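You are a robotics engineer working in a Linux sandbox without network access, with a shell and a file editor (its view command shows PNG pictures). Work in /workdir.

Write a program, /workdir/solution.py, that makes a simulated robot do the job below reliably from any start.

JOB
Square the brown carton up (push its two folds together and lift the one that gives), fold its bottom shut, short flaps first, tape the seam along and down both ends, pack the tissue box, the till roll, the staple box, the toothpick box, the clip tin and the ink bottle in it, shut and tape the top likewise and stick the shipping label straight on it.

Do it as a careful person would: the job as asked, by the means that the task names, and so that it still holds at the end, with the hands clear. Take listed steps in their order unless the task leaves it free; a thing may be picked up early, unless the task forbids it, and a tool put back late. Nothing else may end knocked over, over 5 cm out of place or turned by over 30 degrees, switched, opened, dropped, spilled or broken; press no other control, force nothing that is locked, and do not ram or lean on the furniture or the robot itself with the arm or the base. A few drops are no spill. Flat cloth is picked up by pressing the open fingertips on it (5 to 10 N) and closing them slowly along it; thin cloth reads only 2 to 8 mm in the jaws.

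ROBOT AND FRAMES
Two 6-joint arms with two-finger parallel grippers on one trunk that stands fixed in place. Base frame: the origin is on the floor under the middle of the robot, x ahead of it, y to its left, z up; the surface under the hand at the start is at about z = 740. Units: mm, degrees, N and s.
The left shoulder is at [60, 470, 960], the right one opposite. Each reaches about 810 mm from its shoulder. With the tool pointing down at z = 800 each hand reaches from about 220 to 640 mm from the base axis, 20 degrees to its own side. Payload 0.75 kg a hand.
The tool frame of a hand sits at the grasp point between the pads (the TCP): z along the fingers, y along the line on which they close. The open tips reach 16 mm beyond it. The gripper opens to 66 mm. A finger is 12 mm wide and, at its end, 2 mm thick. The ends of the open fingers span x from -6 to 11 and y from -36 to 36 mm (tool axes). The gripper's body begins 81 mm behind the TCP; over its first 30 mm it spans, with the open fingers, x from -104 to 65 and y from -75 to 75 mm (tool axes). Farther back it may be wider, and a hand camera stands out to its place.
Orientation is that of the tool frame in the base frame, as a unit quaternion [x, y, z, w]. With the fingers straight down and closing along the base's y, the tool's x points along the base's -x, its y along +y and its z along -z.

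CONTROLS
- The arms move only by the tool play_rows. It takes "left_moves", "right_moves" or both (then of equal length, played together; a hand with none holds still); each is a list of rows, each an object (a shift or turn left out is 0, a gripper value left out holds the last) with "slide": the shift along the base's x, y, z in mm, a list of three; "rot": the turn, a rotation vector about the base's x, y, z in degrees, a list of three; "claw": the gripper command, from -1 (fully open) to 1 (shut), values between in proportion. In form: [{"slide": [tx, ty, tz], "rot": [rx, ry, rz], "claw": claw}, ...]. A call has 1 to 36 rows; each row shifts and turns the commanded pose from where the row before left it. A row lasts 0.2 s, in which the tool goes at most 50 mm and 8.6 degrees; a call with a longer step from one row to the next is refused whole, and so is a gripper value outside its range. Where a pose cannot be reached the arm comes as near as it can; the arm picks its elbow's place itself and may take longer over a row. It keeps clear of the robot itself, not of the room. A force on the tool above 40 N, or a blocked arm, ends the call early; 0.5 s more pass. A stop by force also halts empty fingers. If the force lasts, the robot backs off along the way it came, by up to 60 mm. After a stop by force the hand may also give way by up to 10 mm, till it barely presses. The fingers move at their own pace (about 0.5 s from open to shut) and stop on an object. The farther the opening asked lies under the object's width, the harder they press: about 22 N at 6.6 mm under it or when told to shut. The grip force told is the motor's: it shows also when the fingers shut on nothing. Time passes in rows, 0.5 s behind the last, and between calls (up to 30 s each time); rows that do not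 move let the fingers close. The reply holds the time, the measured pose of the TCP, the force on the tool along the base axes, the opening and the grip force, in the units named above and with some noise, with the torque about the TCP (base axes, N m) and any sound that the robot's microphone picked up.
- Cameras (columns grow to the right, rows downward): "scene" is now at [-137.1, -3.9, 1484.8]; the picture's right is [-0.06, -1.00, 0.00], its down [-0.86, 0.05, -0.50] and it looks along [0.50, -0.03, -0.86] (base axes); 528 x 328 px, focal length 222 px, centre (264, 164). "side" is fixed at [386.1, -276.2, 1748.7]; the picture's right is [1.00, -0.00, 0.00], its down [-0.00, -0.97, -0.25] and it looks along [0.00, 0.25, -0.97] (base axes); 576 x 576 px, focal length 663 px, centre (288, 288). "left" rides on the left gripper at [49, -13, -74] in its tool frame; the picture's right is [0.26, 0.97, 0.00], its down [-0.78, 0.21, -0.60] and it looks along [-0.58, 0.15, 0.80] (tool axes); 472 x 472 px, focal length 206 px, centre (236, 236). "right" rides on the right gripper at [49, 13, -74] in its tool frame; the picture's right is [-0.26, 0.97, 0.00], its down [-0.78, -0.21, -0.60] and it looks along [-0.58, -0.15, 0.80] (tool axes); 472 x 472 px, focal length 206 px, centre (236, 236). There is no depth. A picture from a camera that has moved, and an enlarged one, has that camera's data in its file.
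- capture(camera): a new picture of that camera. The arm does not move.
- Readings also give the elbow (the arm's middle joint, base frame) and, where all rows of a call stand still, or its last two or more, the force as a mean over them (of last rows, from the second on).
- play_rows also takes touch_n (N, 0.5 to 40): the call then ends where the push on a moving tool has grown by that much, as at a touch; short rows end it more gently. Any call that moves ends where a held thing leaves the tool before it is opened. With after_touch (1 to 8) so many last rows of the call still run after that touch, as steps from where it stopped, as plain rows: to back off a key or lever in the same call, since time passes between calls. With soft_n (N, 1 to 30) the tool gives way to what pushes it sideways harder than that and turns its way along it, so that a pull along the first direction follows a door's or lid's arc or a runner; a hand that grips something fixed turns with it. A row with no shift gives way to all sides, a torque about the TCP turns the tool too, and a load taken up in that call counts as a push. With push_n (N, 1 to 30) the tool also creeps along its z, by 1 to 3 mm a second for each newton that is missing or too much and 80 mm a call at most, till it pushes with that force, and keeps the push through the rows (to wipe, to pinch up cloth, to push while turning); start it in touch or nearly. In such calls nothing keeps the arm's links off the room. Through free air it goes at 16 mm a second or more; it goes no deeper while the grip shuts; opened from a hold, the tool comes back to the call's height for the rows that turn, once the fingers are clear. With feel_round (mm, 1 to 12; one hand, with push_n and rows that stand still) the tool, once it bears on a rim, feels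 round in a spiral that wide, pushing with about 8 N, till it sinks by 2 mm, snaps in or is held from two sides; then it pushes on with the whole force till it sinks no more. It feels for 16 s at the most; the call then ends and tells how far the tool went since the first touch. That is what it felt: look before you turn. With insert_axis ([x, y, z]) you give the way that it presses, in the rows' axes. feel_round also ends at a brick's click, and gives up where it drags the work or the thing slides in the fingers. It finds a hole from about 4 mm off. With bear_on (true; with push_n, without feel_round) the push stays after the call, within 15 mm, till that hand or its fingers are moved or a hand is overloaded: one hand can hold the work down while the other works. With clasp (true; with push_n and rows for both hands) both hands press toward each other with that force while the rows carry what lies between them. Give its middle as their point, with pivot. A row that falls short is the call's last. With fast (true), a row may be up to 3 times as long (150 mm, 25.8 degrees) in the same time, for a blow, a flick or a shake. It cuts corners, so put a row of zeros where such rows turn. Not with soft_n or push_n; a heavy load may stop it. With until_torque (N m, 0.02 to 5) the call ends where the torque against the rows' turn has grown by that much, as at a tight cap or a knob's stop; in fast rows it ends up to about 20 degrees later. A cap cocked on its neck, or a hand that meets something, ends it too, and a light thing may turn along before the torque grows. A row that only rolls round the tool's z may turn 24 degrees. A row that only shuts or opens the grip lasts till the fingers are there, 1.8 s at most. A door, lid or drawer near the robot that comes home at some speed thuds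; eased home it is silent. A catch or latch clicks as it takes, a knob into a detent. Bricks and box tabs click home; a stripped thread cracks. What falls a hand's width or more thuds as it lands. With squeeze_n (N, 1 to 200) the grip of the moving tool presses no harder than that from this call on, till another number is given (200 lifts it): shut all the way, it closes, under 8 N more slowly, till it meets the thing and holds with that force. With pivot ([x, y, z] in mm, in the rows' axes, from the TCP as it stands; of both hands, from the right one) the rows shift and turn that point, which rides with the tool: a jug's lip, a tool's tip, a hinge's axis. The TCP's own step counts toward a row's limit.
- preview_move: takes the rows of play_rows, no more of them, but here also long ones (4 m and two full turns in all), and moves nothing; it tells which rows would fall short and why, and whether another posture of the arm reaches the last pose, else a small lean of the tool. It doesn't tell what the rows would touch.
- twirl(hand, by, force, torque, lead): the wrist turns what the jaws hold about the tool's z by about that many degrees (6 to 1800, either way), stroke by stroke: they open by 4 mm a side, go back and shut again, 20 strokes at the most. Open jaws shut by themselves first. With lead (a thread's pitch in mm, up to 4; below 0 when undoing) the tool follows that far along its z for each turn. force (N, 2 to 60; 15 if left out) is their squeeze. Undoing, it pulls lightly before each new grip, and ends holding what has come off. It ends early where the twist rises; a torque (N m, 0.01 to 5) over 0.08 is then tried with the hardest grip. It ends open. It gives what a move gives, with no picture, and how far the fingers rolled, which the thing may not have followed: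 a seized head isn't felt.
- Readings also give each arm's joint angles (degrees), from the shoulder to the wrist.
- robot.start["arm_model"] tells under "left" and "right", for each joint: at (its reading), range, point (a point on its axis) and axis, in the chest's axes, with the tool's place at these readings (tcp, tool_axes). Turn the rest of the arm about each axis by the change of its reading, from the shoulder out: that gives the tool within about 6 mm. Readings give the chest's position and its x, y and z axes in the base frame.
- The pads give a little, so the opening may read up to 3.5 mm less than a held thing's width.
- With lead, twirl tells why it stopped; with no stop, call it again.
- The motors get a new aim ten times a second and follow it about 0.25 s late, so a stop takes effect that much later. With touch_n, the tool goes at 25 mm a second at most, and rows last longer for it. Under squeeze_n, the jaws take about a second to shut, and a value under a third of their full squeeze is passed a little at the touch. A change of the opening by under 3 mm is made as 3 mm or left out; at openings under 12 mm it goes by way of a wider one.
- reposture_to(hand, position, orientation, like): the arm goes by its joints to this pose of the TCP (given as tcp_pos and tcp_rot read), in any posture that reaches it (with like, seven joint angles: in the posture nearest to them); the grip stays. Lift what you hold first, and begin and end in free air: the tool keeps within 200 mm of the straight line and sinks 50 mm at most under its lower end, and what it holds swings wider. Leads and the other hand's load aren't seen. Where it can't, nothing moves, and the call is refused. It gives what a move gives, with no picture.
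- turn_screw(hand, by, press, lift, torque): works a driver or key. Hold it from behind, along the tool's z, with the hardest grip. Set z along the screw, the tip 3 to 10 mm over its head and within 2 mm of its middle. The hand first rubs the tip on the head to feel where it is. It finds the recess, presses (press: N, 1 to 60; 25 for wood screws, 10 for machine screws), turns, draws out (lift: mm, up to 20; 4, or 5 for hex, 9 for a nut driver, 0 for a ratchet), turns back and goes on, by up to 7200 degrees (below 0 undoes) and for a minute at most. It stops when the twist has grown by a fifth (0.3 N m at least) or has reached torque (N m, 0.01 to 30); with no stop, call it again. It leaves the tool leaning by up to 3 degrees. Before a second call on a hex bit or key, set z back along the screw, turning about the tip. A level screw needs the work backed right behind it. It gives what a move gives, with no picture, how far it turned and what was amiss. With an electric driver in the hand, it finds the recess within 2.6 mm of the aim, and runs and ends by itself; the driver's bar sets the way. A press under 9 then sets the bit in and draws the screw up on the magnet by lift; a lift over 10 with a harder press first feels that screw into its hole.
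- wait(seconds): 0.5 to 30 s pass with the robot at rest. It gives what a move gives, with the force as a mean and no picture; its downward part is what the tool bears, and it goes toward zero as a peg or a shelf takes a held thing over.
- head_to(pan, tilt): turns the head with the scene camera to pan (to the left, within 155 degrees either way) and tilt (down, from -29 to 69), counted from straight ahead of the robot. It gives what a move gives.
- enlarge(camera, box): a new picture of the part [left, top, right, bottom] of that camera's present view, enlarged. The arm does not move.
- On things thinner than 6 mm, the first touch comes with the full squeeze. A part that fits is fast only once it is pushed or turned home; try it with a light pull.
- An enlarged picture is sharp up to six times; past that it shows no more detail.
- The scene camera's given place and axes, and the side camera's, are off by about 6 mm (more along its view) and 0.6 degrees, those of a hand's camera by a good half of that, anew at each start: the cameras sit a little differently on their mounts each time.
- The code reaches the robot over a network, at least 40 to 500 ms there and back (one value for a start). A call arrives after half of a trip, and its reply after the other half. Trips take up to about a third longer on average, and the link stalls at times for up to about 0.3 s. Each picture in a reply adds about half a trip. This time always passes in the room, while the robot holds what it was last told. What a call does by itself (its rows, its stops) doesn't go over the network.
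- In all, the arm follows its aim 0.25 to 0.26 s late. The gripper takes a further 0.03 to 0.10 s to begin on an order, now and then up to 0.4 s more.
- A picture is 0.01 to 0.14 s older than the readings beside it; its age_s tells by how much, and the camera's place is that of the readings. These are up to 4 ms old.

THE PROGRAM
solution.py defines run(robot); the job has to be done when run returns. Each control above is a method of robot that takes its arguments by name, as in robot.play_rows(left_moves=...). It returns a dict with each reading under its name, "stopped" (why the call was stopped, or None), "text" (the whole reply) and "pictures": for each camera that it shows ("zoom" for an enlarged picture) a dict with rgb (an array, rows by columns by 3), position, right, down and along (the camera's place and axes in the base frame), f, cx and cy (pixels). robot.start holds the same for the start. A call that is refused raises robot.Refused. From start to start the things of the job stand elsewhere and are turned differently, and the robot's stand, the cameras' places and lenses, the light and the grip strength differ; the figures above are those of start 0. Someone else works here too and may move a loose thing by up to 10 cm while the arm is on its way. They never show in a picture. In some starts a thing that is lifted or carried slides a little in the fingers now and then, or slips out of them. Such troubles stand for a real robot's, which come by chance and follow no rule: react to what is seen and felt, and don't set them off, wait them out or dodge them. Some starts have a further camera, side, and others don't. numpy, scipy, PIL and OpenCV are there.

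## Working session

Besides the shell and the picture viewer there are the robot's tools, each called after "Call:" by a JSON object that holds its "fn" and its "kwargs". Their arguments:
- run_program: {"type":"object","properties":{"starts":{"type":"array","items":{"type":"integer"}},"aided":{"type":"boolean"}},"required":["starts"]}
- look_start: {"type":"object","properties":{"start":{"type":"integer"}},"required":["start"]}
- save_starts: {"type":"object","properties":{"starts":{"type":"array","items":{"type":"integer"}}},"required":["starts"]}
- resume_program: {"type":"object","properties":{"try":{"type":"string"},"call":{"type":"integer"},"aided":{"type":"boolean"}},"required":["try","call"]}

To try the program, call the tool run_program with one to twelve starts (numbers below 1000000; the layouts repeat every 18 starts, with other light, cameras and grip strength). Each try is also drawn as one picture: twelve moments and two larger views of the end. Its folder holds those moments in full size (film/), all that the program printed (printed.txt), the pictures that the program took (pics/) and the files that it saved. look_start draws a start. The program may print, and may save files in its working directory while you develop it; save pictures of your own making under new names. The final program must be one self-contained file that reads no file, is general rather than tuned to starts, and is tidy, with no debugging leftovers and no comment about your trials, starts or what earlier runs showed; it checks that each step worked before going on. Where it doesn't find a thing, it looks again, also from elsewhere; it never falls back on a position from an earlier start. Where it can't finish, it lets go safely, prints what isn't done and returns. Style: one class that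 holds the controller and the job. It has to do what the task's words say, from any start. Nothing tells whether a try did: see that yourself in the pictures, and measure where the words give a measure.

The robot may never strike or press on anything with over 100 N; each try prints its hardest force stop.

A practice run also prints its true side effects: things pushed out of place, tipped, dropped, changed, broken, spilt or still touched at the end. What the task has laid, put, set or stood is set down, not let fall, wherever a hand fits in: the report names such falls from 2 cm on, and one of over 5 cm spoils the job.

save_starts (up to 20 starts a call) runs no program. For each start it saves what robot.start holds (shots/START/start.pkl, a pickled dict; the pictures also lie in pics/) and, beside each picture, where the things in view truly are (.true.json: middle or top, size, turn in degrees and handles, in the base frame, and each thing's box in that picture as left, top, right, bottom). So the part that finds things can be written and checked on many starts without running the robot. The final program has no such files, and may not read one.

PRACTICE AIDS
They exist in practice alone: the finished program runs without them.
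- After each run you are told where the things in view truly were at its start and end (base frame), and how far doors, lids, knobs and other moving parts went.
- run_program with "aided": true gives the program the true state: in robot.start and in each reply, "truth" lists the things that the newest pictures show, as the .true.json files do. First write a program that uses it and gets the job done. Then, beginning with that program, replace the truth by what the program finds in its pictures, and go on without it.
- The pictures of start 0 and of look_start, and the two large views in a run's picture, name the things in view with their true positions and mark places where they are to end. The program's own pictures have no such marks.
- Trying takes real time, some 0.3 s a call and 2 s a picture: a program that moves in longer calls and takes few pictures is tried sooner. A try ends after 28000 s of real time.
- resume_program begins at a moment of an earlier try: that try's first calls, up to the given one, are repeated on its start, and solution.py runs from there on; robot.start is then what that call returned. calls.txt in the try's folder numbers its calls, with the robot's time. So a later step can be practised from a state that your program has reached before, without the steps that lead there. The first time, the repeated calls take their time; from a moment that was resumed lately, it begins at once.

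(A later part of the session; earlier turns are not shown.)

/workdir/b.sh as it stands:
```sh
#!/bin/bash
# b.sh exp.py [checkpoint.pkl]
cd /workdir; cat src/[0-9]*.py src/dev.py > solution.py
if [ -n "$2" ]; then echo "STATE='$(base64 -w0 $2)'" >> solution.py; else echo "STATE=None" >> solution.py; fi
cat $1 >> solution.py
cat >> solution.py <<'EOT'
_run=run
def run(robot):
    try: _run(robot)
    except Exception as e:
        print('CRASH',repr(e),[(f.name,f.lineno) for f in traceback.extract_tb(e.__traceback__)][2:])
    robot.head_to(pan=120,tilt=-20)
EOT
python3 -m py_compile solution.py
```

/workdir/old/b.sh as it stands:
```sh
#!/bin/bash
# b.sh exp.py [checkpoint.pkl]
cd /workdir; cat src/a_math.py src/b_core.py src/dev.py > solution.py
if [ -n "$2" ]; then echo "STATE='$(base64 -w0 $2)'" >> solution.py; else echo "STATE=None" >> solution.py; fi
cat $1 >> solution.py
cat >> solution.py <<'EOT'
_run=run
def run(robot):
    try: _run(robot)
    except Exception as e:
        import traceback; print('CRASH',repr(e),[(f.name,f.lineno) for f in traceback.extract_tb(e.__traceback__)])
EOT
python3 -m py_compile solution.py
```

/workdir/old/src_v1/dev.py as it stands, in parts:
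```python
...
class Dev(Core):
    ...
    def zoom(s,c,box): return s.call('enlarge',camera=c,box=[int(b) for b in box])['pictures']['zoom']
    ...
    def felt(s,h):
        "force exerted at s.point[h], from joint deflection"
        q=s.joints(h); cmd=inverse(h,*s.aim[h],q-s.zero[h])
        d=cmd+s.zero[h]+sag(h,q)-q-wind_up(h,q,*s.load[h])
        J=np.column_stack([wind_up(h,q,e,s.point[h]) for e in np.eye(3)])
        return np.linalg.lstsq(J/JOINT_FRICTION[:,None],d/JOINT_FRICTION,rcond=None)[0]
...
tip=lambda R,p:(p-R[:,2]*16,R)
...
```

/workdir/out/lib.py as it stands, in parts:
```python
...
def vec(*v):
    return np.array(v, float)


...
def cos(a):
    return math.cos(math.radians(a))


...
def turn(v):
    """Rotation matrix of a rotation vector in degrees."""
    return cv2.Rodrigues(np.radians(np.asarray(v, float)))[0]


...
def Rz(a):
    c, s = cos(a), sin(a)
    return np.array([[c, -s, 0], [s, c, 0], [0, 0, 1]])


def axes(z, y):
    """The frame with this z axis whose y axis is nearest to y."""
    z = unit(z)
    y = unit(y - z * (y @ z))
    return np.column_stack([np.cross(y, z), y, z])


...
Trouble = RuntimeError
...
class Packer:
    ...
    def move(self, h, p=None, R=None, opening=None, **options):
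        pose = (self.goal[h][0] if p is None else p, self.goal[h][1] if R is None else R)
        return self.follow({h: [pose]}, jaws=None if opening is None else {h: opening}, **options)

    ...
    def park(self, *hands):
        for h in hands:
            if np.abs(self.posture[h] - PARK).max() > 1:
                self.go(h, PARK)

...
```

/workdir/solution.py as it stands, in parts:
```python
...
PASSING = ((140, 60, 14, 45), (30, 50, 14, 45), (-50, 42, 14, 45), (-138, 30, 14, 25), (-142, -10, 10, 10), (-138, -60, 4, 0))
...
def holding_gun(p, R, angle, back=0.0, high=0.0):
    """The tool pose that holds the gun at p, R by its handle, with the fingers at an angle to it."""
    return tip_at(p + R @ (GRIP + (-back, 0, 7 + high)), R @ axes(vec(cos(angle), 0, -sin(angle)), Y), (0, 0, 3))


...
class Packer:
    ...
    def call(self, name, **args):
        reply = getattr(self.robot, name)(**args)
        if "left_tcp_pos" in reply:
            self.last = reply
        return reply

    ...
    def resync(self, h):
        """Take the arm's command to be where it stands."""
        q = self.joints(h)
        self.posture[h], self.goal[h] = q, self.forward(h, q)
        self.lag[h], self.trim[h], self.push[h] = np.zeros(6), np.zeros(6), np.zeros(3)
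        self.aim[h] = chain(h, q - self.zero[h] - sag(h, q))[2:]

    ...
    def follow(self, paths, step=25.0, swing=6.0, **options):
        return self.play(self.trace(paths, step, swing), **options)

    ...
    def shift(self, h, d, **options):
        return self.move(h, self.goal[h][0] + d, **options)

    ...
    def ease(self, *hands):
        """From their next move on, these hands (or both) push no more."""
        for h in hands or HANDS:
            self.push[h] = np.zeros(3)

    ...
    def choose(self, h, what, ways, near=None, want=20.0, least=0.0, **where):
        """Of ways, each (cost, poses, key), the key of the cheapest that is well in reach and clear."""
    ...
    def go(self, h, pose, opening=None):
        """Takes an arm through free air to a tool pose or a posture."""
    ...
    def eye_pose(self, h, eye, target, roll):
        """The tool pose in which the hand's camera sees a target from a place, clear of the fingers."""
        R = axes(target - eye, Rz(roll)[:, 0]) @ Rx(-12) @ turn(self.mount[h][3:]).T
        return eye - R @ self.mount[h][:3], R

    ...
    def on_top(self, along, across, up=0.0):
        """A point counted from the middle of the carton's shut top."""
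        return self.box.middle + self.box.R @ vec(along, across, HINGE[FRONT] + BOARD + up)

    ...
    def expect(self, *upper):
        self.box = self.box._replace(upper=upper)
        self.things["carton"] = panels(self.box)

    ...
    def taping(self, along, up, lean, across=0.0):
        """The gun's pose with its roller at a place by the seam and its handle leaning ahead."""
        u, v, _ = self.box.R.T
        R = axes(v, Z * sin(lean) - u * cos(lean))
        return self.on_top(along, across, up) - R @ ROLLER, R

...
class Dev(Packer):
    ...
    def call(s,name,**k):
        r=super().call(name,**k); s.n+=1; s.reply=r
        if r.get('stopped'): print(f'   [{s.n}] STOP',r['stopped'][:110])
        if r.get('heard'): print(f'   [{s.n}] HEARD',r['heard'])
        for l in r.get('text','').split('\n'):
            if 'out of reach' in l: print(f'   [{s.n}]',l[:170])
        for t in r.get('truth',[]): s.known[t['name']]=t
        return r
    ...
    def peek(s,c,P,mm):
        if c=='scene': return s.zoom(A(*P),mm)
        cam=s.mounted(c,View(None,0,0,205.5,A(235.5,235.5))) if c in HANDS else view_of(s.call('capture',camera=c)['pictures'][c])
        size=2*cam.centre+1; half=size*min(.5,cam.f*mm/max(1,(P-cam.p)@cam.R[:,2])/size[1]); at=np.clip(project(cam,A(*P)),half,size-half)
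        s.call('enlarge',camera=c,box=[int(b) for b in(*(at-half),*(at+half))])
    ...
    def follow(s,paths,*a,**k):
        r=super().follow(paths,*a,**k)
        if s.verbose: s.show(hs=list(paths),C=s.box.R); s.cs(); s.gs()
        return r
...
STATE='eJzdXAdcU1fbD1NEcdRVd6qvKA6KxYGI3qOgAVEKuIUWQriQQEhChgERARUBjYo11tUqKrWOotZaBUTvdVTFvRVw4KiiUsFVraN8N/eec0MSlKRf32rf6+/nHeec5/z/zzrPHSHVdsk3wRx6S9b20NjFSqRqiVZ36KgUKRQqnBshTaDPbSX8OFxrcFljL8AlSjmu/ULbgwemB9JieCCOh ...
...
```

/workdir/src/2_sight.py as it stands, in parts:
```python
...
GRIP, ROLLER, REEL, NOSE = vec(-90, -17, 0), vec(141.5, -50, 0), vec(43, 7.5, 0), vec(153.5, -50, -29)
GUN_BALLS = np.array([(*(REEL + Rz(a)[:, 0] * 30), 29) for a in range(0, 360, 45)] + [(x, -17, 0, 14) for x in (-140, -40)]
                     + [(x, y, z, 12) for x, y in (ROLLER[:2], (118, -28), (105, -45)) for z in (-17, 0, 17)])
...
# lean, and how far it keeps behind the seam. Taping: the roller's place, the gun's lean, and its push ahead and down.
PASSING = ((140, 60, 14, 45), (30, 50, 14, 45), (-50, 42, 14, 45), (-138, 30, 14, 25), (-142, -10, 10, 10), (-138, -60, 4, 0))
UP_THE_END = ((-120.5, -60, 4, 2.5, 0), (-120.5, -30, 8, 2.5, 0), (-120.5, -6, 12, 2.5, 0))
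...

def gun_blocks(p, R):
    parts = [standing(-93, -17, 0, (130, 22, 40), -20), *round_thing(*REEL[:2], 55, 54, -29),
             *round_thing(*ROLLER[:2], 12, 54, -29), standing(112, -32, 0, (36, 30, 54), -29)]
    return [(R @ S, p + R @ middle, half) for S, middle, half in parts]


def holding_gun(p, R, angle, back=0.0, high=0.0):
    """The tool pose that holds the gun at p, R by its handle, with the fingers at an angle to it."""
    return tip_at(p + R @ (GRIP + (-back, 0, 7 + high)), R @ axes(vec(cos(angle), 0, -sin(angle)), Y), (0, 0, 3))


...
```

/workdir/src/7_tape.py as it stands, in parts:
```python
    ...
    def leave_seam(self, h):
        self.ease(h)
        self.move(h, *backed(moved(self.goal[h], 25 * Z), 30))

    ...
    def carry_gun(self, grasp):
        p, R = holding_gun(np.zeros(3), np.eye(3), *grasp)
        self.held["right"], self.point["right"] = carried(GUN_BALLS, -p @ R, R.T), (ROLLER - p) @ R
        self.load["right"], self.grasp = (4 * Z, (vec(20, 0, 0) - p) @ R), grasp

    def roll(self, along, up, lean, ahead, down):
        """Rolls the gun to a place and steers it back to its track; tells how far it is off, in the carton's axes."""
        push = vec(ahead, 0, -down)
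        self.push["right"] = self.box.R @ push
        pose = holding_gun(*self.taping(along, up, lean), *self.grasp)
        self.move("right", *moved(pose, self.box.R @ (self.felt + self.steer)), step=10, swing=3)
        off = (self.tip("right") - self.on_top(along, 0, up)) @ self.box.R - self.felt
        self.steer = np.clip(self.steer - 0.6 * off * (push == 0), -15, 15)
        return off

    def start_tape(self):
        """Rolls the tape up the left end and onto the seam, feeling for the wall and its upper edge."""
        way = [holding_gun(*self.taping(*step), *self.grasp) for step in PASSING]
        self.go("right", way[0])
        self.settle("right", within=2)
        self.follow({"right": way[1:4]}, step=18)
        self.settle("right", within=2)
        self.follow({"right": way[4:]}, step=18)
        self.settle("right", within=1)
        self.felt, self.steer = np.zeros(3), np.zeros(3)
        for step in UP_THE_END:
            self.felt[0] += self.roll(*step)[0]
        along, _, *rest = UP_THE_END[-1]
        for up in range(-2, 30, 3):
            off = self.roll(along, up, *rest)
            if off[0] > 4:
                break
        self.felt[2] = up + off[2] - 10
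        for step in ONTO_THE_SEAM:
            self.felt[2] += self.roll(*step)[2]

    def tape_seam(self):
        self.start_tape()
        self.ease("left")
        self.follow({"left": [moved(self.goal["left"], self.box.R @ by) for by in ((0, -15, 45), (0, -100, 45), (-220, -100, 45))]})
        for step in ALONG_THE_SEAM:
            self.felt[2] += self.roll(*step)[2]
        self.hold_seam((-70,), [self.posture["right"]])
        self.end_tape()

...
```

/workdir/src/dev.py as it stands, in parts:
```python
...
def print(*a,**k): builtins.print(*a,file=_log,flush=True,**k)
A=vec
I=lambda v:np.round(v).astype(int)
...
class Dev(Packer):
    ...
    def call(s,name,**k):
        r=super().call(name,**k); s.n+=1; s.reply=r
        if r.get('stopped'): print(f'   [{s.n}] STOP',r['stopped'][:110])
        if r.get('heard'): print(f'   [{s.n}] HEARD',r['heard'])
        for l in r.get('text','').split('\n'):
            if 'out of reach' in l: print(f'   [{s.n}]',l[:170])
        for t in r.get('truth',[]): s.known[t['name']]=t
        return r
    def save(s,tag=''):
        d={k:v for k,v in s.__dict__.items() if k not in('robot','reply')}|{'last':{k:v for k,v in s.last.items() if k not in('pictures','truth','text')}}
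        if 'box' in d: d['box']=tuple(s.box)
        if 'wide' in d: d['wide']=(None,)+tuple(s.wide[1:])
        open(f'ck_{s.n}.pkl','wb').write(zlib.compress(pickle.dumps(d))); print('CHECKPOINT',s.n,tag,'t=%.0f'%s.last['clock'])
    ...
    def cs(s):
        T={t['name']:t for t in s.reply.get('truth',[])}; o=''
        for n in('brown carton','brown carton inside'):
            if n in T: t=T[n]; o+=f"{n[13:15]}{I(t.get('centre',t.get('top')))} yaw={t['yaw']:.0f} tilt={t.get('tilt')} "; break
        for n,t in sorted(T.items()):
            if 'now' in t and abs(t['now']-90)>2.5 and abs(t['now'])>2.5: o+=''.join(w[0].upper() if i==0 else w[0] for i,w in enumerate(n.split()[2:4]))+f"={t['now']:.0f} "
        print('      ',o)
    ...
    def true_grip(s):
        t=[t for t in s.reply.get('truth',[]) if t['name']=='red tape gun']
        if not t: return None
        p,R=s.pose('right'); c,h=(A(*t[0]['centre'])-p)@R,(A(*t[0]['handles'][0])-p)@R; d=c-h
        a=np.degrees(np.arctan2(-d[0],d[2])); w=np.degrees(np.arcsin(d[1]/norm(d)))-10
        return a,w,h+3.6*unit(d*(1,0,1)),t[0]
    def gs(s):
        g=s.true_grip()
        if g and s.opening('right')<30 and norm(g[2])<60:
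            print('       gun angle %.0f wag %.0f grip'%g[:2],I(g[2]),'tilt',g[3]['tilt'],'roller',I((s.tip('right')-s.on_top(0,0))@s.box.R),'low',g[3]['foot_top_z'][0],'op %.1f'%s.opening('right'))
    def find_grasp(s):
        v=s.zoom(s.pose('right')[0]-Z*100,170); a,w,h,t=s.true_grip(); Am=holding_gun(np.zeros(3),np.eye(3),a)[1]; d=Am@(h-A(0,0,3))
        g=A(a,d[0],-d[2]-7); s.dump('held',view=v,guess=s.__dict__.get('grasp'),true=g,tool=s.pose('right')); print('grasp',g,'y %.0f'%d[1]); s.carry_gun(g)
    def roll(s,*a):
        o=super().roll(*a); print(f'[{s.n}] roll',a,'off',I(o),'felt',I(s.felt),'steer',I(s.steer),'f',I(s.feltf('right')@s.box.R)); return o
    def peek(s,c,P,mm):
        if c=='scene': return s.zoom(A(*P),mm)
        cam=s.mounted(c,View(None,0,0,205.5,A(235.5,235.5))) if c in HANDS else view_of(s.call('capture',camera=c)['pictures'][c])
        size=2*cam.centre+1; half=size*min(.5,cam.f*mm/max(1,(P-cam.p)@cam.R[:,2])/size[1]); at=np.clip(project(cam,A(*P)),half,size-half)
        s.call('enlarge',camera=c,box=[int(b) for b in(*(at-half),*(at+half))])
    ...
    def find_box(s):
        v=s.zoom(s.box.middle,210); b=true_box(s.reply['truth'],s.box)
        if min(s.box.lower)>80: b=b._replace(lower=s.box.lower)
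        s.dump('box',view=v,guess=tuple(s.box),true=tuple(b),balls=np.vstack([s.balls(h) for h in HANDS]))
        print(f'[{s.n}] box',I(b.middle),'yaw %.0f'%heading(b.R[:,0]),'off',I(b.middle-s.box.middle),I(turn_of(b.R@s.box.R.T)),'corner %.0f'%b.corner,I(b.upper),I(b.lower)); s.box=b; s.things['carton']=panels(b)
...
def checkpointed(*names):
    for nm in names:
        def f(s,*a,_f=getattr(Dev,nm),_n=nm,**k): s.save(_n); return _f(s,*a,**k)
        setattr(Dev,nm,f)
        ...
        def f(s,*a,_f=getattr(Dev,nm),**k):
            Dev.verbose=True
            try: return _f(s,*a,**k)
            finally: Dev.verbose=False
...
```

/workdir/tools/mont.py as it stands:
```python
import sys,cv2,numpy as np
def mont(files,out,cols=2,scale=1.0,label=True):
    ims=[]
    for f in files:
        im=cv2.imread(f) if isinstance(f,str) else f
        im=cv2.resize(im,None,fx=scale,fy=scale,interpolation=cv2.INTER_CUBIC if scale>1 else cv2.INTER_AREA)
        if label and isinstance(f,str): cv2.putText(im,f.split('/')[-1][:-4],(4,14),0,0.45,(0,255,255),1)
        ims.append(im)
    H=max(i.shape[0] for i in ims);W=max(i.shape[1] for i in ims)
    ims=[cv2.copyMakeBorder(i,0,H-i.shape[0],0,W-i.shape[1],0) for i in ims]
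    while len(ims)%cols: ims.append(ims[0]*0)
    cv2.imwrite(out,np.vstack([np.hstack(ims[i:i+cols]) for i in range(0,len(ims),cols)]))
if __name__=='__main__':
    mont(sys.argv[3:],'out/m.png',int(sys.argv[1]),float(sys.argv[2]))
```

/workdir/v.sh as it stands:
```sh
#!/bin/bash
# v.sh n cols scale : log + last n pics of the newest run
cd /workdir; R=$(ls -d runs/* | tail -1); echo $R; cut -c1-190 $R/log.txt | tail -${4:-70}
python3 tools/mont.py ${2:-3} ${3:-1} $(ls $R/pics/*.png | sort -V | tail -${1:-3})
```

```bash
cd /workdir && ./v.sh 6 2 1
```

```text
runs/073_start10
grasp [-43.5   9.7  -7.5] y 1
CHECKPOINT 236  t=455
free       gun angle -44 wag 1 grip [ 6  1 11] tilt 90 roller [-140    1  -61] low 851.0 op 21.7
[238] roll (-135, -60, 0, 0, 0) off [2 0 1] felt [0 0 0] steer [-1  0 -1] f [ 1 -1  2]
[239] roll (-120.5, -60, 0, 2.5, 0) off [ 6  2 -3] felt [0 0 0] steer [-1 -1  1] f [ 2  1 -4]
[240] roll (-120.5, -60, 0, 2.5, 0) off [ 4  0 -1] felt [6 0 0] steer [-1 -1  1] f [ 2  1 -4]
[241] roll (-120.5, -45, 0, 2.5, 0) off [ 4 -2  3] felt [10  0  0] steer [-1  0 -1] f [ 2  1 -4]
   [242] HEARD rip
[242] roll (-120.5, -25, 0, 2.5, 0) off [ 2 -3  3] felt [13  0  0] steer [-1  2 -2] f [ 2  2 -6]
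F=2.5       gun angle -43 wag 4 grip [ 6  1 12] tilt 90 roller [-105   -3  -22] low 888.0 op 22.0
[ 67.1  30.9  38.8 -41.7  94.1  64.9] [ -8.2 -14.1 -15.3]
   [244] HEARD snap
[244] roll (-160, -20, 14, 0, 0) off [-1 -3 -6] felt [0 0 0] steer [0 3 1] f [-1  1 -2]
away       gun angle -43 wag 2 grip [ 7  1 12] tilt 90 roller [-161   -3  -26] low 884.0 op 21.7
       [ 291 -169  871] yaw=-97 tilt=90 
[246] roll (-135, -60, 0, 0, 0) off [0 2 4] felt [0 0 0] steer [-1  2 -1] f [1 0 1]
[247] roll (-120.5, -60, 0, 4, 0) off [12  6 -1] felt [0 0 0] steer [-1 -2 -1] f [ 2  1 -4]
[248] roll (-120.5, -60, 0, 4, 0) off [11  4  0] felt [6 0 0] steer [-1 -4 -1] f [ 1  1 -1]
   [249] HEARD rip
[249] roll (-120.5, -45, 0, 4, 0) off [11 -2 -2] felt [12  0  0] steer [-1 -3  0] f [ 2  0 -1]
   [250] HEARD rip
[250] roll (-120.5, -25, 0, 4, 0) off [ 9 -2 -1] felt [18  0  0] steer [-1 -2  1] f [ 3  1 -4]
F=4       gun angle -42 wag 6 grip [ 7  2 13] tilt 87 roller [-93  -2 -26] low 881.0 op 22.6
[ 67.2  29.   41.9 -41.7  93.3  65.9] [ -1.6   0.9 -11.8]
[252] roll (-160, -20, 14, 0, 0) off [-1 -7 -2] felt [0 0 0] steer [0 2 2] f [-1  1 -2]
away       [ 291 -170  871] yaw=-97 tilt=90 
   [254] HEARD snap
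[254] roll (-135, -60, 0, 0, 0) off [1 2 4] felt [0 0 0] steer [0 1 0] f [ 0 -1  1]
[255] roll (-120.5, -60, 0, 5.5, 0) off [19  6  0] felt [0 0 0] steer [ 0 -3  0] f [ 2  2 -5]
[256] roll (-120.5, -60, 0, 5.5, 0) off [20  4  0] felt [6 0 0] steer [ 0 -5  0] f [ 2  1 -2]
[257] roll (-120.5, -45, 0, 5.5, 0) off [17  2 -1] felt [12  0  0] steer [ 0 -6  0] f [ 3 -1  0]
   [258] HEARD rip
[258] roll (-120.5, -25, 0, 5.5, 0) off [15 -1  2] felt [18  0  0] steer [ 0 -5 -1] f [ 3  0 -2]
F=5.5[ 67.6  28.6  42.6 -41.8  93.2  66.3] [ -0.8   2.8 -11.1]
   [260] HEARD snap
[260] roll (-160, -20, 14, 0, 0) off [ 1 -8 -4] felt [0 0 0] steer [-1 -1  1] f [-1  1 -1]
away       [ 291 -170  871] yaw=-97 tilt=90 
```

View /workdir/out/m.png

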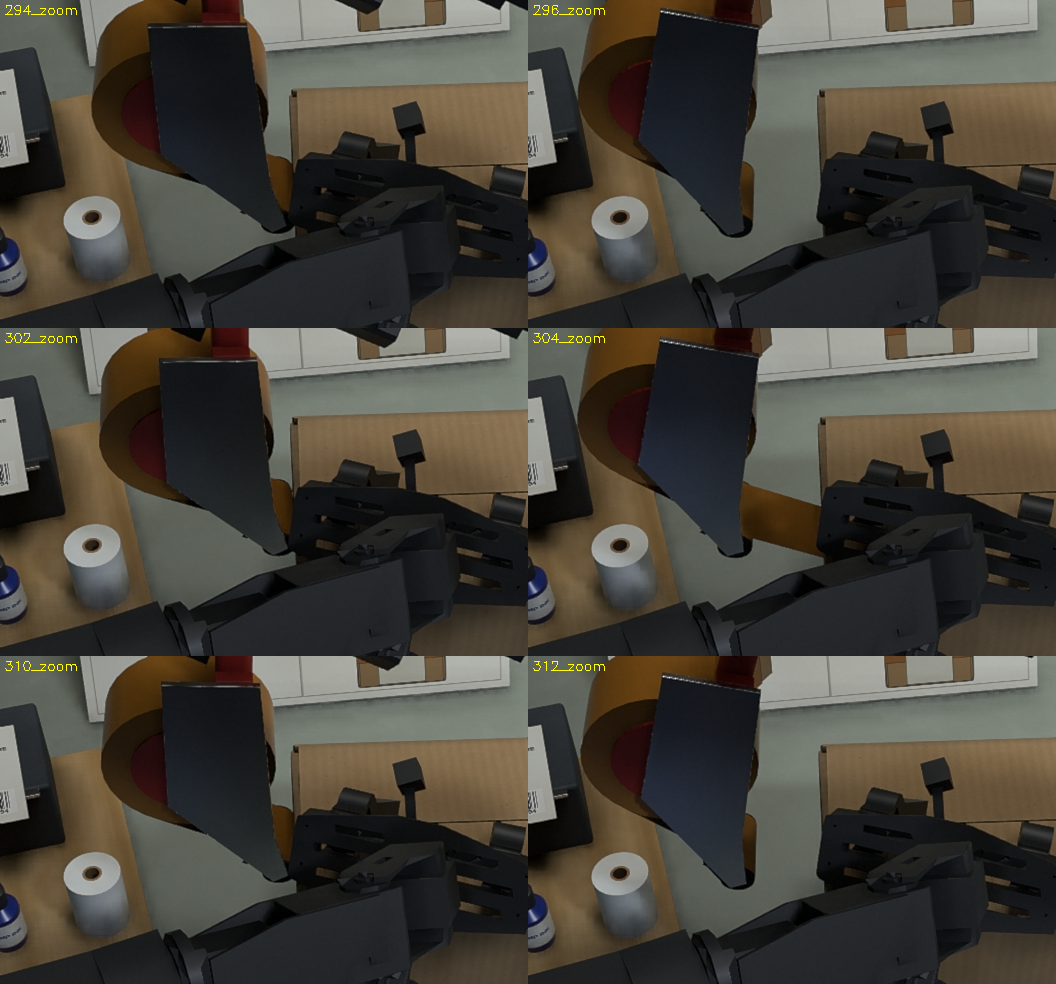

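```bash
cd /workdir && grep -c HEARD runs/04[4-9]*/solution.py; cut -c1-150 runs/049*/log.txt | tail -22; cat > e.py <<'E'
def run(robot):
    b=Dev(robot,STATE); h='right'; b.call('wait',seconds=.5); b.resync(h)
    way = [holding_gun(*b.taping(*step), *b.grasp) for step in PASSING]
    b.follow({h:way[-2::-1]}); b.ease(); b.shift('left',Z*70); b.expect(52,87,52,87)
    P=b.on_top(-108,0,-40)
    pose=b.choose('left','look',[(0,[p],p) for r in range(0,360,20) for p in [b.eye_pose('left',b.on_top(-230,0,50),P,r)]])
    b.go('left',pose); b.peek('left',P,70)
E
./b.sh e.py runs/073_start10/ck_236.pkl
```

```text
runs/044_start0/solution.py:0
runs/045_start0/solution.py:0
runs/046_start0/solution.py:1
runs/047_start0/solution.py:1
runs/048_start0/solution.py:1
runs/049_start0/solution.py:1
[166] 60 | r e=[-3 12  9] r=2.0 f=[ 0  2 -3] F=[ 3 -2 -8] op=23
[167] 55 | r e=[ 0 14 11] r=2.2 f=[ 0  1 -3] F=[ 3 -1 -8] op=23
[168] 50 | r e=[-2 16 11] r=2.3 f=[ 1  2 -3] F=[ 3 -1 -8] op=23
[169] 45 | r e=[-1 17 11] r=2.4 f=[ 0  2 -3] F=[ 0 -1 -8] op=23
[170] 40 | r e=[-2 16 11] r=2.4 f=[ 1  3 -5] F=[ 1 -2 -8] op=23
   HEARD snap
[171] 35 | r e=[-1 16 10] r=2.2 f=[ 0  3 -6] F=[ 2 -3 -7] op=23
       gun {'centre': [427.0, -287.0, 1019.0], 'size': [307.0, 125.0, 58.0], 'yaw': 99.0, 'tilt': 90, 'foot_top_z': [855.0, 1183.0], 'handles': [[437.
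(array([ 440.7, -356.1, 1097.3]), array([[-1. , -0.1, -0.1],
       [-0.2,  0.8,  0.6],
       [-0. ,  0.6, -0.8]]))
CHECKPOINT 175 
```

Call:
{"fn": "resume_program", "kwargs": {"try": "073_start10", "call": 261, "aided": true}}

```text
start 10: the program ran to its end; ended at 500 s after 8 calls; force stops 0; side effects: tc gun is still touched; picture: runs/074_start10/film.png
truly, at the start (base frame, mm): tissue box middle [453.0, 236.0, 768.0], turned 7.0 degrees; brown carton inside top [436.0, -119.0, 823.0], turned -101.0 degrees; till roll middle [473.0, 81.0, 776.0], turned -83.0 degrees; staple box middle [357.0, 224.0, 761.0], turned 7.0 degrees; toothpick box middle [377.0, 69.0, 763.0], turned 7.0 degrees; clip tin middle [367.0, 146.0, 762.0], turned -83.0 degrees; ink bottle middle [463.0, 159.0, 779.0], turned -83.0 degrees; shipping label middle [577.0, 173.0, 823.0], turned -83.0 degrees; brown carton left bottom flap middle [399.0, -86.0, 748.0], turned to 0.0 degrees (shut 90.0, open 0.0); brown carton front bottom flap middle [390.0, -110.0, 742.0], turned to 0.0 degrees (shut 90.0, open 0.0); goods board middle [498.0, 163.0, 744.0], turned -83.0 degrees; brown carton left wall middle [485.0, -103.0, 748.0], turned to 2.0 degrees (shut 90.0, open 0.0); brown carton back bottom flap middle [359.0, -267.0, 751.0], turned to 0.0 degrees (shut 90.0, open 0.0); brown carton back wall middle [449.0, -285.0, 751.0], turned to 178.0 degrees (shut 90.0, open 0.0); label feeder middle [603.0, 176.0, 785.0], turned -83.0 degrees; brown carton left top flap middle [570.0, -120.0, 748.0], turned to 0.0 degrees (shut 90.0, open 0.0)
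truly, at the end (base frame, mm): brown carton middle [294.0, -172.0, 871.0], turned -96.0 degrees; tissue box middle [453.0, 238.0, 768.0], turned 7.0 degrees; brown carton inside top [375.0, -180.0, 916.0], turned -96.0 degrees; till roll middle [472.0, 83.0, 776.0], turned -83.0 degrees; staple box middle [357.0, 227.0, 761.0], turned 7.0 degrees; toothpick box middle [375.0, 72.0, 763.0], turned 7.0 degrees; clip tin middle [366.0, 150.0, 762.0], turned -83.0 degrees; ink bottle middle [462.0, 161.0, 779.0], turned -83.0 degrees; shipping label middle [577.0, 174.0, 823.0], turned -83.0 degrees; brown carton left wall middle [386.0, -74.0, 871.0], turned to 89.9 degrees (shut 90.0, open 0.0); brown carton left bottom flap middle [382.0, -115.0, 920.0], turned to 87.3 degrees (shut 90.0, open 0.0); red tape gun middle [411.0, -306.0, 1148.0], turned 70.0 degrees; brown carton left top flap middle [386.0, -74.0, 784.0], turned to 0.0 degrees (shut 90.0, open 0.0); brown carton front bottom flap middle [326.0, -176.0, 947.0], turned to 51.8 degrees (shut 90.0, open 0.0); brown carton back bottom flap middle [425.0, -185.0, 947.0], turned to 52.2 degrees (shut 90.0, open 0.0); brown carton back wall middle [457.0, -188.0, 871.0], turned to 90.1 degrees (shut 90.0, open 0.0)
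truly, parts that move: brown carton left bottom flap turns from 90 (shut) to 0 (open) degrees: 0 at the start, 0 to 90 on the way, 87.3 at the end; brown carton front bottom flap turns from 90 (shut) to 0 (open) degrees: 0 at the start, 0 to 90.2 on the way, 51.8 at the end; brown carton left wall turns from 90 (shut) to 0 (open) degrees: 2 at the start, 2 to 91.2 on the way, 89.9 at the end; brown carton back bottom flap turns from 90 (shut) to 0 (open) degrees: 0 at the start, 0 to 90.3 on the way, 52.2 at the end; brown carton back wall turns from 90 (shut) to 0 (open) degrees: 178 at the start, 88.8 to 178 on the way, 90.1 at the end; brown carton left top flap turns from 90 (shut) to 0 (open) degrees: 0 at the start, 0 to 0 on the way, 0 at the end; brown carton right bottom flap turns from 90 (shut) to 0 (open) degrees: 90 at the start, 87.3 to 90 on the way, 87.3 at the end; brown carton right wall turns from 90 (shut) to 0 (open) degrees: 91.2 at the start, 91.2 to 91.2 on the way, 91.2 at the end
```

```bash
cd /workdir && ./v.sh 1 1 1.4
```

```text
runs/074_start10
```

View /workdir/out/m.png

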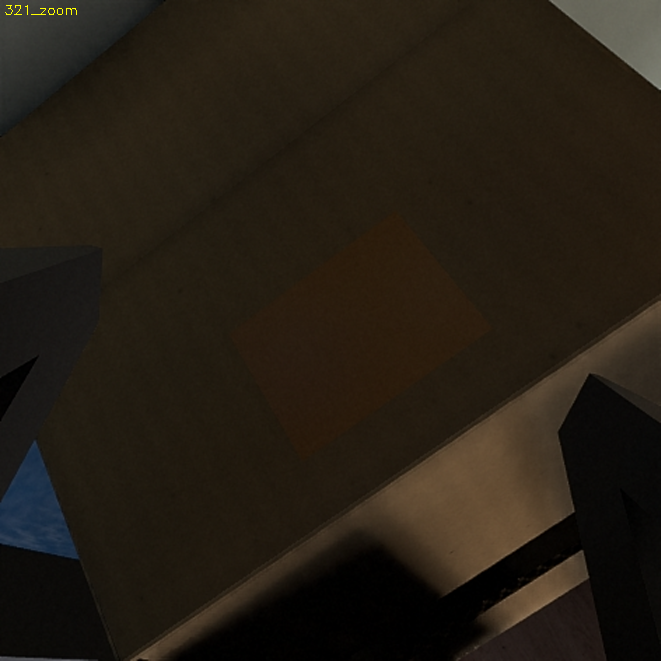

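```bash
cd /workdir
python3 - <<'E'
s=open('src/2_sight.py').read()
a=s.index('PASSING = '); b=s.index('def gun_blocks')
s=s[:a]+'''PASSING = ((140, 60, 12, 45), (30, 50, 12, 45), (-50, 42, 12, 45), (-138, 30, 12, 25), (-142, -10, 8, 10), (-138, -62, 3, 0))
UP_THE_END = ((-120.5, -62, 3, 2.5, 0), (-120.5, -60, 3, 2.5, 0), (-120.5, -32, 3, 2.5, 0), (-120.5, -5, 4, 2.5, 0))
OVER_THE_EDGE = ((-118, 6, 5, 2, 0), (-110, 14, 6, 1.2, 0), (-98, 15, 7, 0.3, 0))
ONTO_THE_SEAM = ((-96, 12, 7, 0, 3), (-93, 12, 7, 0, 7), (-91, 12, 7, 0, 11))
ALONG_THE_SEAM = ((-60, 12, 8, 0, 11), (-20, 12, 8, 0, 11), (25, 12, 12, 0, 9), (70, 12, 20, 0, 7))
DOWN_THE_END = ((92, 12, 38, 0, 5), (104, 12, 46, 0, 3), (113, 9, 52, -1, 2), (119, 2, 55, -2, 1), (120.5, -10, 57, -2.5, 0),
                (120.5, -40, 57, -2.5, 0), (120.5, -72, 57, -2.5, 0))


'''+s[b:]
s=s.replace('''def holding_gun(p, R, angle, back=0.0, high=0.0):''','''def holding_gun(p, R, angle, back=0.0, high=0.0, give=0.0):''').replace("R @ axes(vec(cos(angle)","R @ Rz(give) @ axes(vec(cos(angle)")
open('src/2_sight.py','w').write(s)
s=open('src/7_tape.py').read()
a=s.index('    def roll('); b=s.index('    def start_tape')
s=s[:a]+'''    def roll(self, along, up, lean, ahead, down):
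        """Rolls the gun to a place and steers it back to its track; tells how far it is off, in the carton's axes."""
        push, (p, G) = vec(ahead, 0, -down), self.taping(along, up, lean)
        self.push["right"] = self.box.R @ push
        twist = np.cross(ROLLER - GRIP, self.push["right"] @ G) + np.cross(GUN_MIDDLE - GRIP, GUN_WEIGHT * G[2])
        tcp, R = holding_gun(p, G, *self.grasp, twist[2] / 170)
        self.point["right"] = (p + G @ ROLLER - tcp) @ R
        if self.move("right", tcp + self.box.R @ (self.felt + self.steer), R, step=10, swing=3):
            raise Trouble("the tape gun was stopped")
        off = (self.tip("right") - self.on_top(along, 0, up)) @ self.box.R - self.felt
        self.steer = np.clip(self.steer - 0.6 * off * (push == 0), -15, 15)
        return off

'''+s[b:]
a=s.index('        for step in UP_THE_END:'); b=s.index('    def tape_seam')
s=s[:a]+'''        for step in UP_THE_END:
            self.felt[0] += self.roll(*step)[0]
        self.felt[0] = np.clip(self.felt[0], -5, 5)
        for step in OVER_THE_EDGE:
            self.roll(*step)
        for step in ONTO_THE_SEAM:
            self.felt[2] += self.roll(*step)[2]
        if self.felt[2] < -12:
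            raise Trouble("the gun's roller is not on the seam")

'''+s[b:]
s=s.replace("(4 * Z, (vec(20, 0, 0) - p) @ R), grasp","(GUN_WEIGHT * Z, (GUN_MIDDLE - p) @ R), grasp")
open('src/7_tape.py','w').write(s)
s=open('src/2_sight.py').read()
s=s.replace("GUN_BALLS = ","GUN_MIDDLE, GUN_WEIGHT = vec(20, -8, 0), 4.0\nGUN_BALLS = ",1)
open('src/2_sight.py','w').write(s)
s=open('src/dev.py').read()
s+='''def after(name,f):
    g=getattr(Dev,name)
    def w(s,*a,**k): r=g(s,*a,**k); f(s); return r
    setattr(Dev,name,w)
'''
open('src/dev.py','w').write(s)
E
cat > e.py <<'E'
checkpointed('end_tape')
def look(s): s.zoom(s.on_top(0,0),170); s.cs(); s.gs()
after('start_tape',lambda s:(look(s),s.save())); after('hold_seam',look); after('end_tape',look)
def run(robot):
    b=Dev(robot,STATE); h='right'
    b.zero[h]=A(.66,.06,-.27,-1.74,.37,-.11); b.foot[h]=turn([-.21,.26,0]); aim=b.aim[h]; b.resync(h); b.aim[h]=aim
    b.find_grasp(); b.shift(h,Z*40)
    try: b.tape_seam()
    except Trouble as e: print(e); look(b); return
    b.leave_seam('left'); b.park('left'); b.find_box(); b.save()
E
./b.sh e.py runs/069_start10/ck_226.pkl
```

```text
(no output)
```

Call:
{"fn": "resume_program", "kwargs": {"try": "069_start10", "call": 226, "aided": true}}

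```text
start 10: the program ran to its end; ended at 519 s after 49 calls; force stops 0; side effects: tc gun is still touched; picture: runs/075_start10/film.png
truly, at the start (base frame, mm): tissue box middle [453.0, 236.0, 768.0], turned 7.0 degrees; brown carton inside top [436.0, -119.0, 823.0], turned -101.0 degrees; till roll middle [473.0, 81.0, 776.0], turned -83.0 degrees; staple box middle [357.0, 224.0, 761.0], turned 7.0 degrees; toothpick box middle [377.0, 69.0, 763.0], turned 7.0 degrees; clip tin middle [367.0, 146.0, 762.0], turned -83.0 degrees; ink bottle middle [463.0, 159.0, 779.0], turned -83.0 degrees; shipping label middle [577.0, 173.0, 823.0], turned -83.0 degrees; brown carton left bottom flap middle [399.0, -86.0, 748.0], turned to 0.0 degrees (shut 90.0, open 0.0); brown carton front bottom flap middle [390.0, -110.0, 742.0], turned to 0.0 degrees (shut 90.0, open 0.0); goods board middle [498.0, 163.0, 744.0], turned -83.0 degrees; brown carton left wall middle [485.0, -103.0, 748.0], turned to 2.0 degrees (shut 90.0, open 0.0); brown carton back bottom flap middle [359.0, -267.0, 751.0], turned to 0.0 degrees (shut 90.0, open 0.0); brown carton back wall middle [449.0, -285.0, 751.0], turned to 178.0 degrees (shut 90.0, open 0.0); label feeder middle [603.0, 176.0, 785.0], turned -83.0 degrees; brown carton left top flap middle [570.0, -120.0, 748.0], turned to 0.0 degrees (shut 90.0, open 0.0)
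truly, at the end (base frame, mm): brown carton middle [297.0, -145.0, 871.0], turned -97.0 degrees; tissue box middle [453.0, 238.0, 768.0], turned 7.0 degrees; brown carton inside top [378.0, -155.0, 916.0], turned -97.0 degrees; till roll middle [472.0, 83.0, 776.0], turned -83.0 degrees; staple box middle [357.0, 227.0, 761.0], turned 7.0 degrees; toothpick box middle [375.0, 72.0, 763.0], turned 7.0 degrees; clip tin middle [366.0, 150.0, 762.0], turned -83.0 degrees; ink bottle middle [462.0, 161.0, 779.0], turned -83.0 degrees; shipping label middle [577.0, 174.0, 823.0], turned -83.0 degrees; red tape gun middle [342.0, -326.0, 982.0], turned 78.0 degrees; brown carton right bottom flap middle [369.0, -219.0, 918.0], turned to 90.0 degrees (shut 90.0, open 0.0); brown carton right wall middle [365.0, -259.0, 871.0], turned to 91.3 degrees (shut 90.0, open 0.0); brown carton front bottom flap middle [337.0, -150.0, 922.0], turned to 90.3 degrees (shut 90.0, open 0.0); brown carton back bottom flap middle [419.0, -157.0, 922.0], turned to 90.3 degrees (shut 90.0, open 0.0); brown carton right top flap middle [365.0, -258.0, 784.0], turned to 1.4 degrees (shut 90.0, open 0.0); brown carton back wall middle [460.0, -162.0, 871.0], turned to 88.7 degrees (shut 90.0, open 0.0)
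truly, parts that move: brown carton left bottom flap turns from 90 (shut) to 0 (open) degrees: 0 at the start, 0 to 90 on the way, 90 at the end; brown carton front bottom flap turns from 90 (shut) to 0 (open) degrees: 0 at the start, 0 to 90.3 on the way, 90.3 at the end; brown carton left wall turns from 90 (shut) to 0 (open) degrees: 2 at the start, 2 to 91.3 on the way, 91.3 at the end; brown carton back bottom flap turns from 90 (shut) to 0 (open) degrees: 0 at the start, 0 to 90.3 on the way, 90.3 at the end; brown carton back wall turns from 90 (shut) to 0 (open) degrees: 178 at the start, 88.7 to 178 on the way, 88.7 at the end; brown carton left top flap turns from 90 (shut) to 0 (open) degrees: 0 at the start, 0 to 0 on the way, 0 at the end; brown carton right bottom flap turns from 90 (shut) to 0 (open) degrees: 90 at the start, 90 to 90 on the way, 90 at the end; brown carton right wall turns from 90 (shut) to 0 (open) degrees: 91.2 at the start, 91.2 to 91.3 on the way, 91.3 at the end
```

```bash
cd /workdir && ./v.sh 4 2 1
```

```text
runs/075_start10
grasp [-43.5   9.7  -7.5] y 1
[236] roll (-120.5, -62, 3, 2.5, 0) off [1 4 2] felt [0 0 0] steer [ 0 -2 -1] f [ 2  2 -4]
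[237] roll (-120.5, -60, 3, 2.5, 0) off [4 1 1] felt [1 0 0] steer [ 0 -3 -1] f [ 1  1 -2]
   [238] HEARD rip
[238] roll (-120.5, -32, 3, 2.5, 0) off [2 0 2] felt [5 0 0] steer [ 0 -3 -2] f [ 3  0 -2]
   [239] HEARD rip
[239] roll (-120.5, -5, 4, 2.5, 0) off [ 5 -2  4] felt [7 0 0] steer [ 0 -2 -5] f [ 2  2 -7]
[240] roll (-118, 6, 5, 2, 0) off [10  4 -2] felt [5 0 0] steer [ 0 -4 -4] f [ 0  1 -3]
[241] roll (-110, 14, 6, 1.2, 0) off [ 8 -1 -2] felt [5 0 0] steer [ 0 -4 -2] f [-1  2 -3]
[242] roll (-98, 15, 7, 0.3, 0) off [ 1 -3 -2] felt [5 0 0] steer [ 0 -2 -1] f [ 0  0 -1]
[243] roll (-96, 12, 7, 0, 3) off [-2 -4  0] felt [5 0 0] steer [ 1  1 -1] f [ 0  0 -4]
   [244] HEARD rip
[244] roll (-93, 12, 7, 0, 7) off [-4 -5  0] felt [5 0 0] steer [ 4  4 -1] f [ 0  1 -8]
[245] roll (-91, 12, 7, 0, 11) off [-5 -5  0] felt [5 0 0] steer [ 7  7 -1] f [  1   1 -11]
       [ 291 -169  871] yaw=-97 tilt=90 
       gun angle -42 wag 2 grip [ 8  1 13] tilt 90 roller [-91  -5  12] low 921.0 op 21.7
CHECKPOINT 246  t=465
   [248] HEARD rip
[248] roll (-60, 12, 8, 0, 11) off [-3 -7  0] felt [5 0 0] steer [ 8 11 -1] f [ -1   2 -12]
   [249] HEARD rip
[249] roll (-20, 12, 8, 0, 11) off [-2 -3  0] felt [5 0 0] steer [ 9 13 -1] f [  0   3 -14]
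   [250] HEARD rip
[250] roll (25, 12, 12, 0, 9) off [2 3 0] felt [5 0 0] steer [ 8 11 -1] f [ -1   3 -11]
[251] roll (70, 12, 20, 0, 7) off [6 8 0] felt [5 0 1] steer [ 4  6 -1] f [ 0  0 -7]
       [ 291 -169  871] yaw=-97 tilt=90 
       gun angle -42 wag 2 grip [ 9  1 13] tilt 88 roller [82  9 13] low 920.0 op 21.7
CHECKPOINT 257 end_tape t=487
[258] roll (92, 12, 38, 0, 5) off [ 22   5 -11] felt [5 0 1] steer [-9  4 -1] f [-3  4 -6]
[259] roll (104, 12, 46, 0, 3) off [  8   6 -11] felt [  5   0 -11] steer [-13   0  -1] f [0 0 0]
[260] roll (113, 9, 52, -1, 2) off [-4  4 -7] felt [  5   0 -22] steer [-13  -2  -1] f [-1  0 -1]
[261] roll (119, 2, 55, -2, 1) off [-6  6 -2] felt [  5   0 -22] steer [-13  -6  -1] f [-2 -1 -1]
[262] roll (120.5, -10, 57, -2.5, 0) off [-6  8  5] felt [  5   0 -22] steer [-13 -10  -5] f [-6  1 -4]
   [263] HEARD snap
[263] roll (120.5, -40, 57, -2.5, 0) off [-4  6  2] felt [ -1   0 -22] steer [-13 -13  -6] f [-12   5  -9]
[264] roll (120.5, -72, 57, -2.5, 0) off [-3  0 -3] felt [ -5   0 -22] steer [-13 -14  -4] f [-14   6 -10]
[265] roll (120.5, -72, 55, -3, 0) off [-2  2 -1] felt [ -8   0 -22] steer [-13 -15  -3] f [-14   5  -9]
[266] roll (120.5, -72, 46, -3, 0) off [ 2 11  9] felt [ -8   0 -22] steer [-13 -15  -9] f [-24  12 -24]
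[267] roll (120.5, -72, 39, -3, 0) off [ 6 23 16] felt [ -8   0 -22] steer [-13 -15 -15] f [-32  21 -42]
[268] roll (120.5, -72, 32, -3, 0) off [11 28  7] felt [ -8   0 -22] steer [-13 -15 -15] f [-31  24 -51]
[269] roll (120.5, -72, 25, -3, 0) off [13 29 15] felt [ -8   0 -22] steer [-13 -15 -15] f [-18  12 -34]
       [ 307 -155  871] yaw=-97 tilt=90 
       gun angle -44 wag -9 grip [ 8  1 12] tilt 86 roller [140  -5 -88] low 813.0 op 24.8
[274] box [ 378 -154  871] yaw -97 off [ 5 23  0] [0 0 0] corner 91 [90 90 90  0] [0 1 0 0]
CHECKPOINT 274  t=516
```

View /workdir/out/m.png

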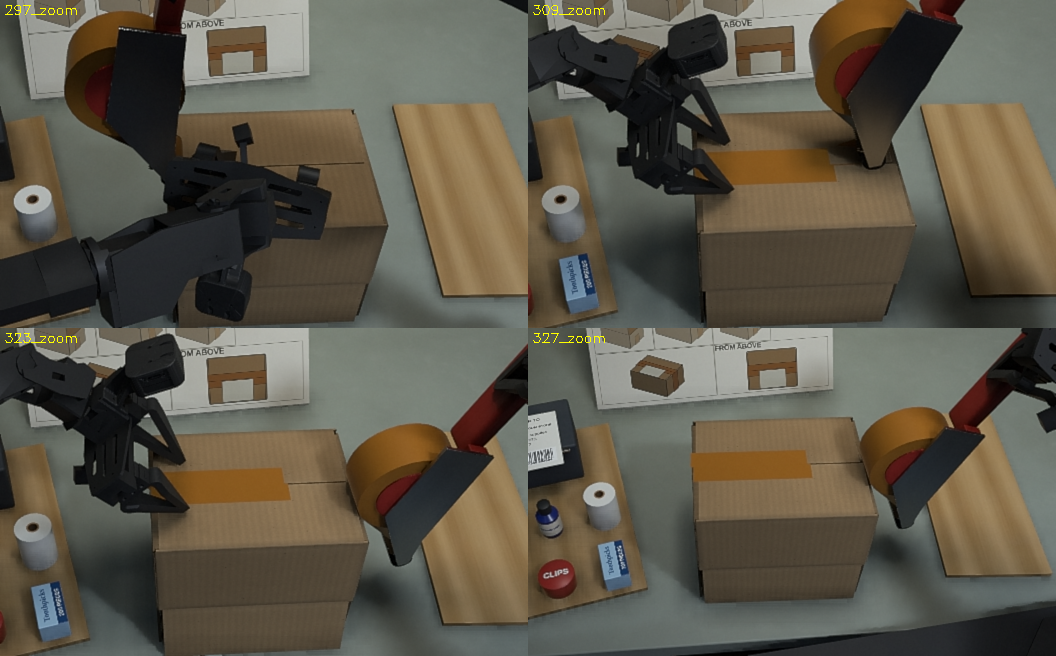

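```bash
cd /workdir
python3 - <<'E'
s=open('src/dev.py').read()
a=s.index('    def roll('); b=s.index('    def peek(')
s=s[:a]+'''    def true_roller(s):
        s.call('capture',camera='scene'); g=s.true_grip()
        if not g: return ''
        t=g[3]; R=s.pose('right')[1]; G=R@holding_gun(np.zeros(3),np.eye(3),g[0],0,0,-g[1])[1].T
        return f"TRUE {I((A(*t['centre'])+G@ROLLER-s.on_top(0,0))@s.box.R)} a={g[0]:.0f} wag={g[1]:.0f} tilt={t['tilt']} lean={np.degrees(np.arcsin(G[2,1])):.0f} yaw={np.degrees(G[:,2]@s.box.R[:,0]):.0f}"
    def roll(s,*a):
        o=super().roll(*a); heard=s.last.get('heard'); print(f'[{s.n}]',*a,'off',I(o),'felt',I(s.felt),'steer',I(s.steer),s.true_roller() if s.watch else '',heard or ''); s.last['heard']=heard; return o
    watch=False
'''+s[b:]
s=s.replace("if r.get('heard'): print","if r.get('heard') and r['heard']!='rip': print")
open('src/dev.py','w').write(s)
E
cat > e.py <<'E'
def look(s): s.zoom(s.on_top(60,0),130)
def run(robot):
    b=Dev(robot,STATE); h='right'; Dev.watch=True; b.find_grasp(); b.felt[0]=0; b.steer[:]=0
    b.roll(70,20,20,0,0); b.roll(30,20,12,0,0); look(b); b.roll(30,16,12,0,0); b.roll(30,12,12,0,3); b.roll(30,12,12,0,6)
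    for st in ((50,12,25,0,6),(70,12,38,0,5),(90,12,46,0,4)): b.felt[2]+=b.roll(*st)[2]; print(I(b.posture[h]))
    look(b); b.save()
    for st in ((102,12,48,0,3),(112,10,52,-1,2),(119,3,55,-2,1),(120.5,-10,57,-2.5,0),(120.5,-35,57,-2.5,0),(120.5,-60,57,-2.5,0)): b.roll(*st); print(I(b.posture[h]))
    look(b); b.save()
    for lean in (50,44,39,34,29):
        b.roll(120.5,-60,lean,-2.5,0)
        if 'snap' in str(b.last['heard']): break
    b.ease(h); b.shift(h,b.box.R@(60,0,10)); look(b); b.save()
E
./b.sh e.py runs/075_start10/ck_257.pkl
```

```text
(no output)
```

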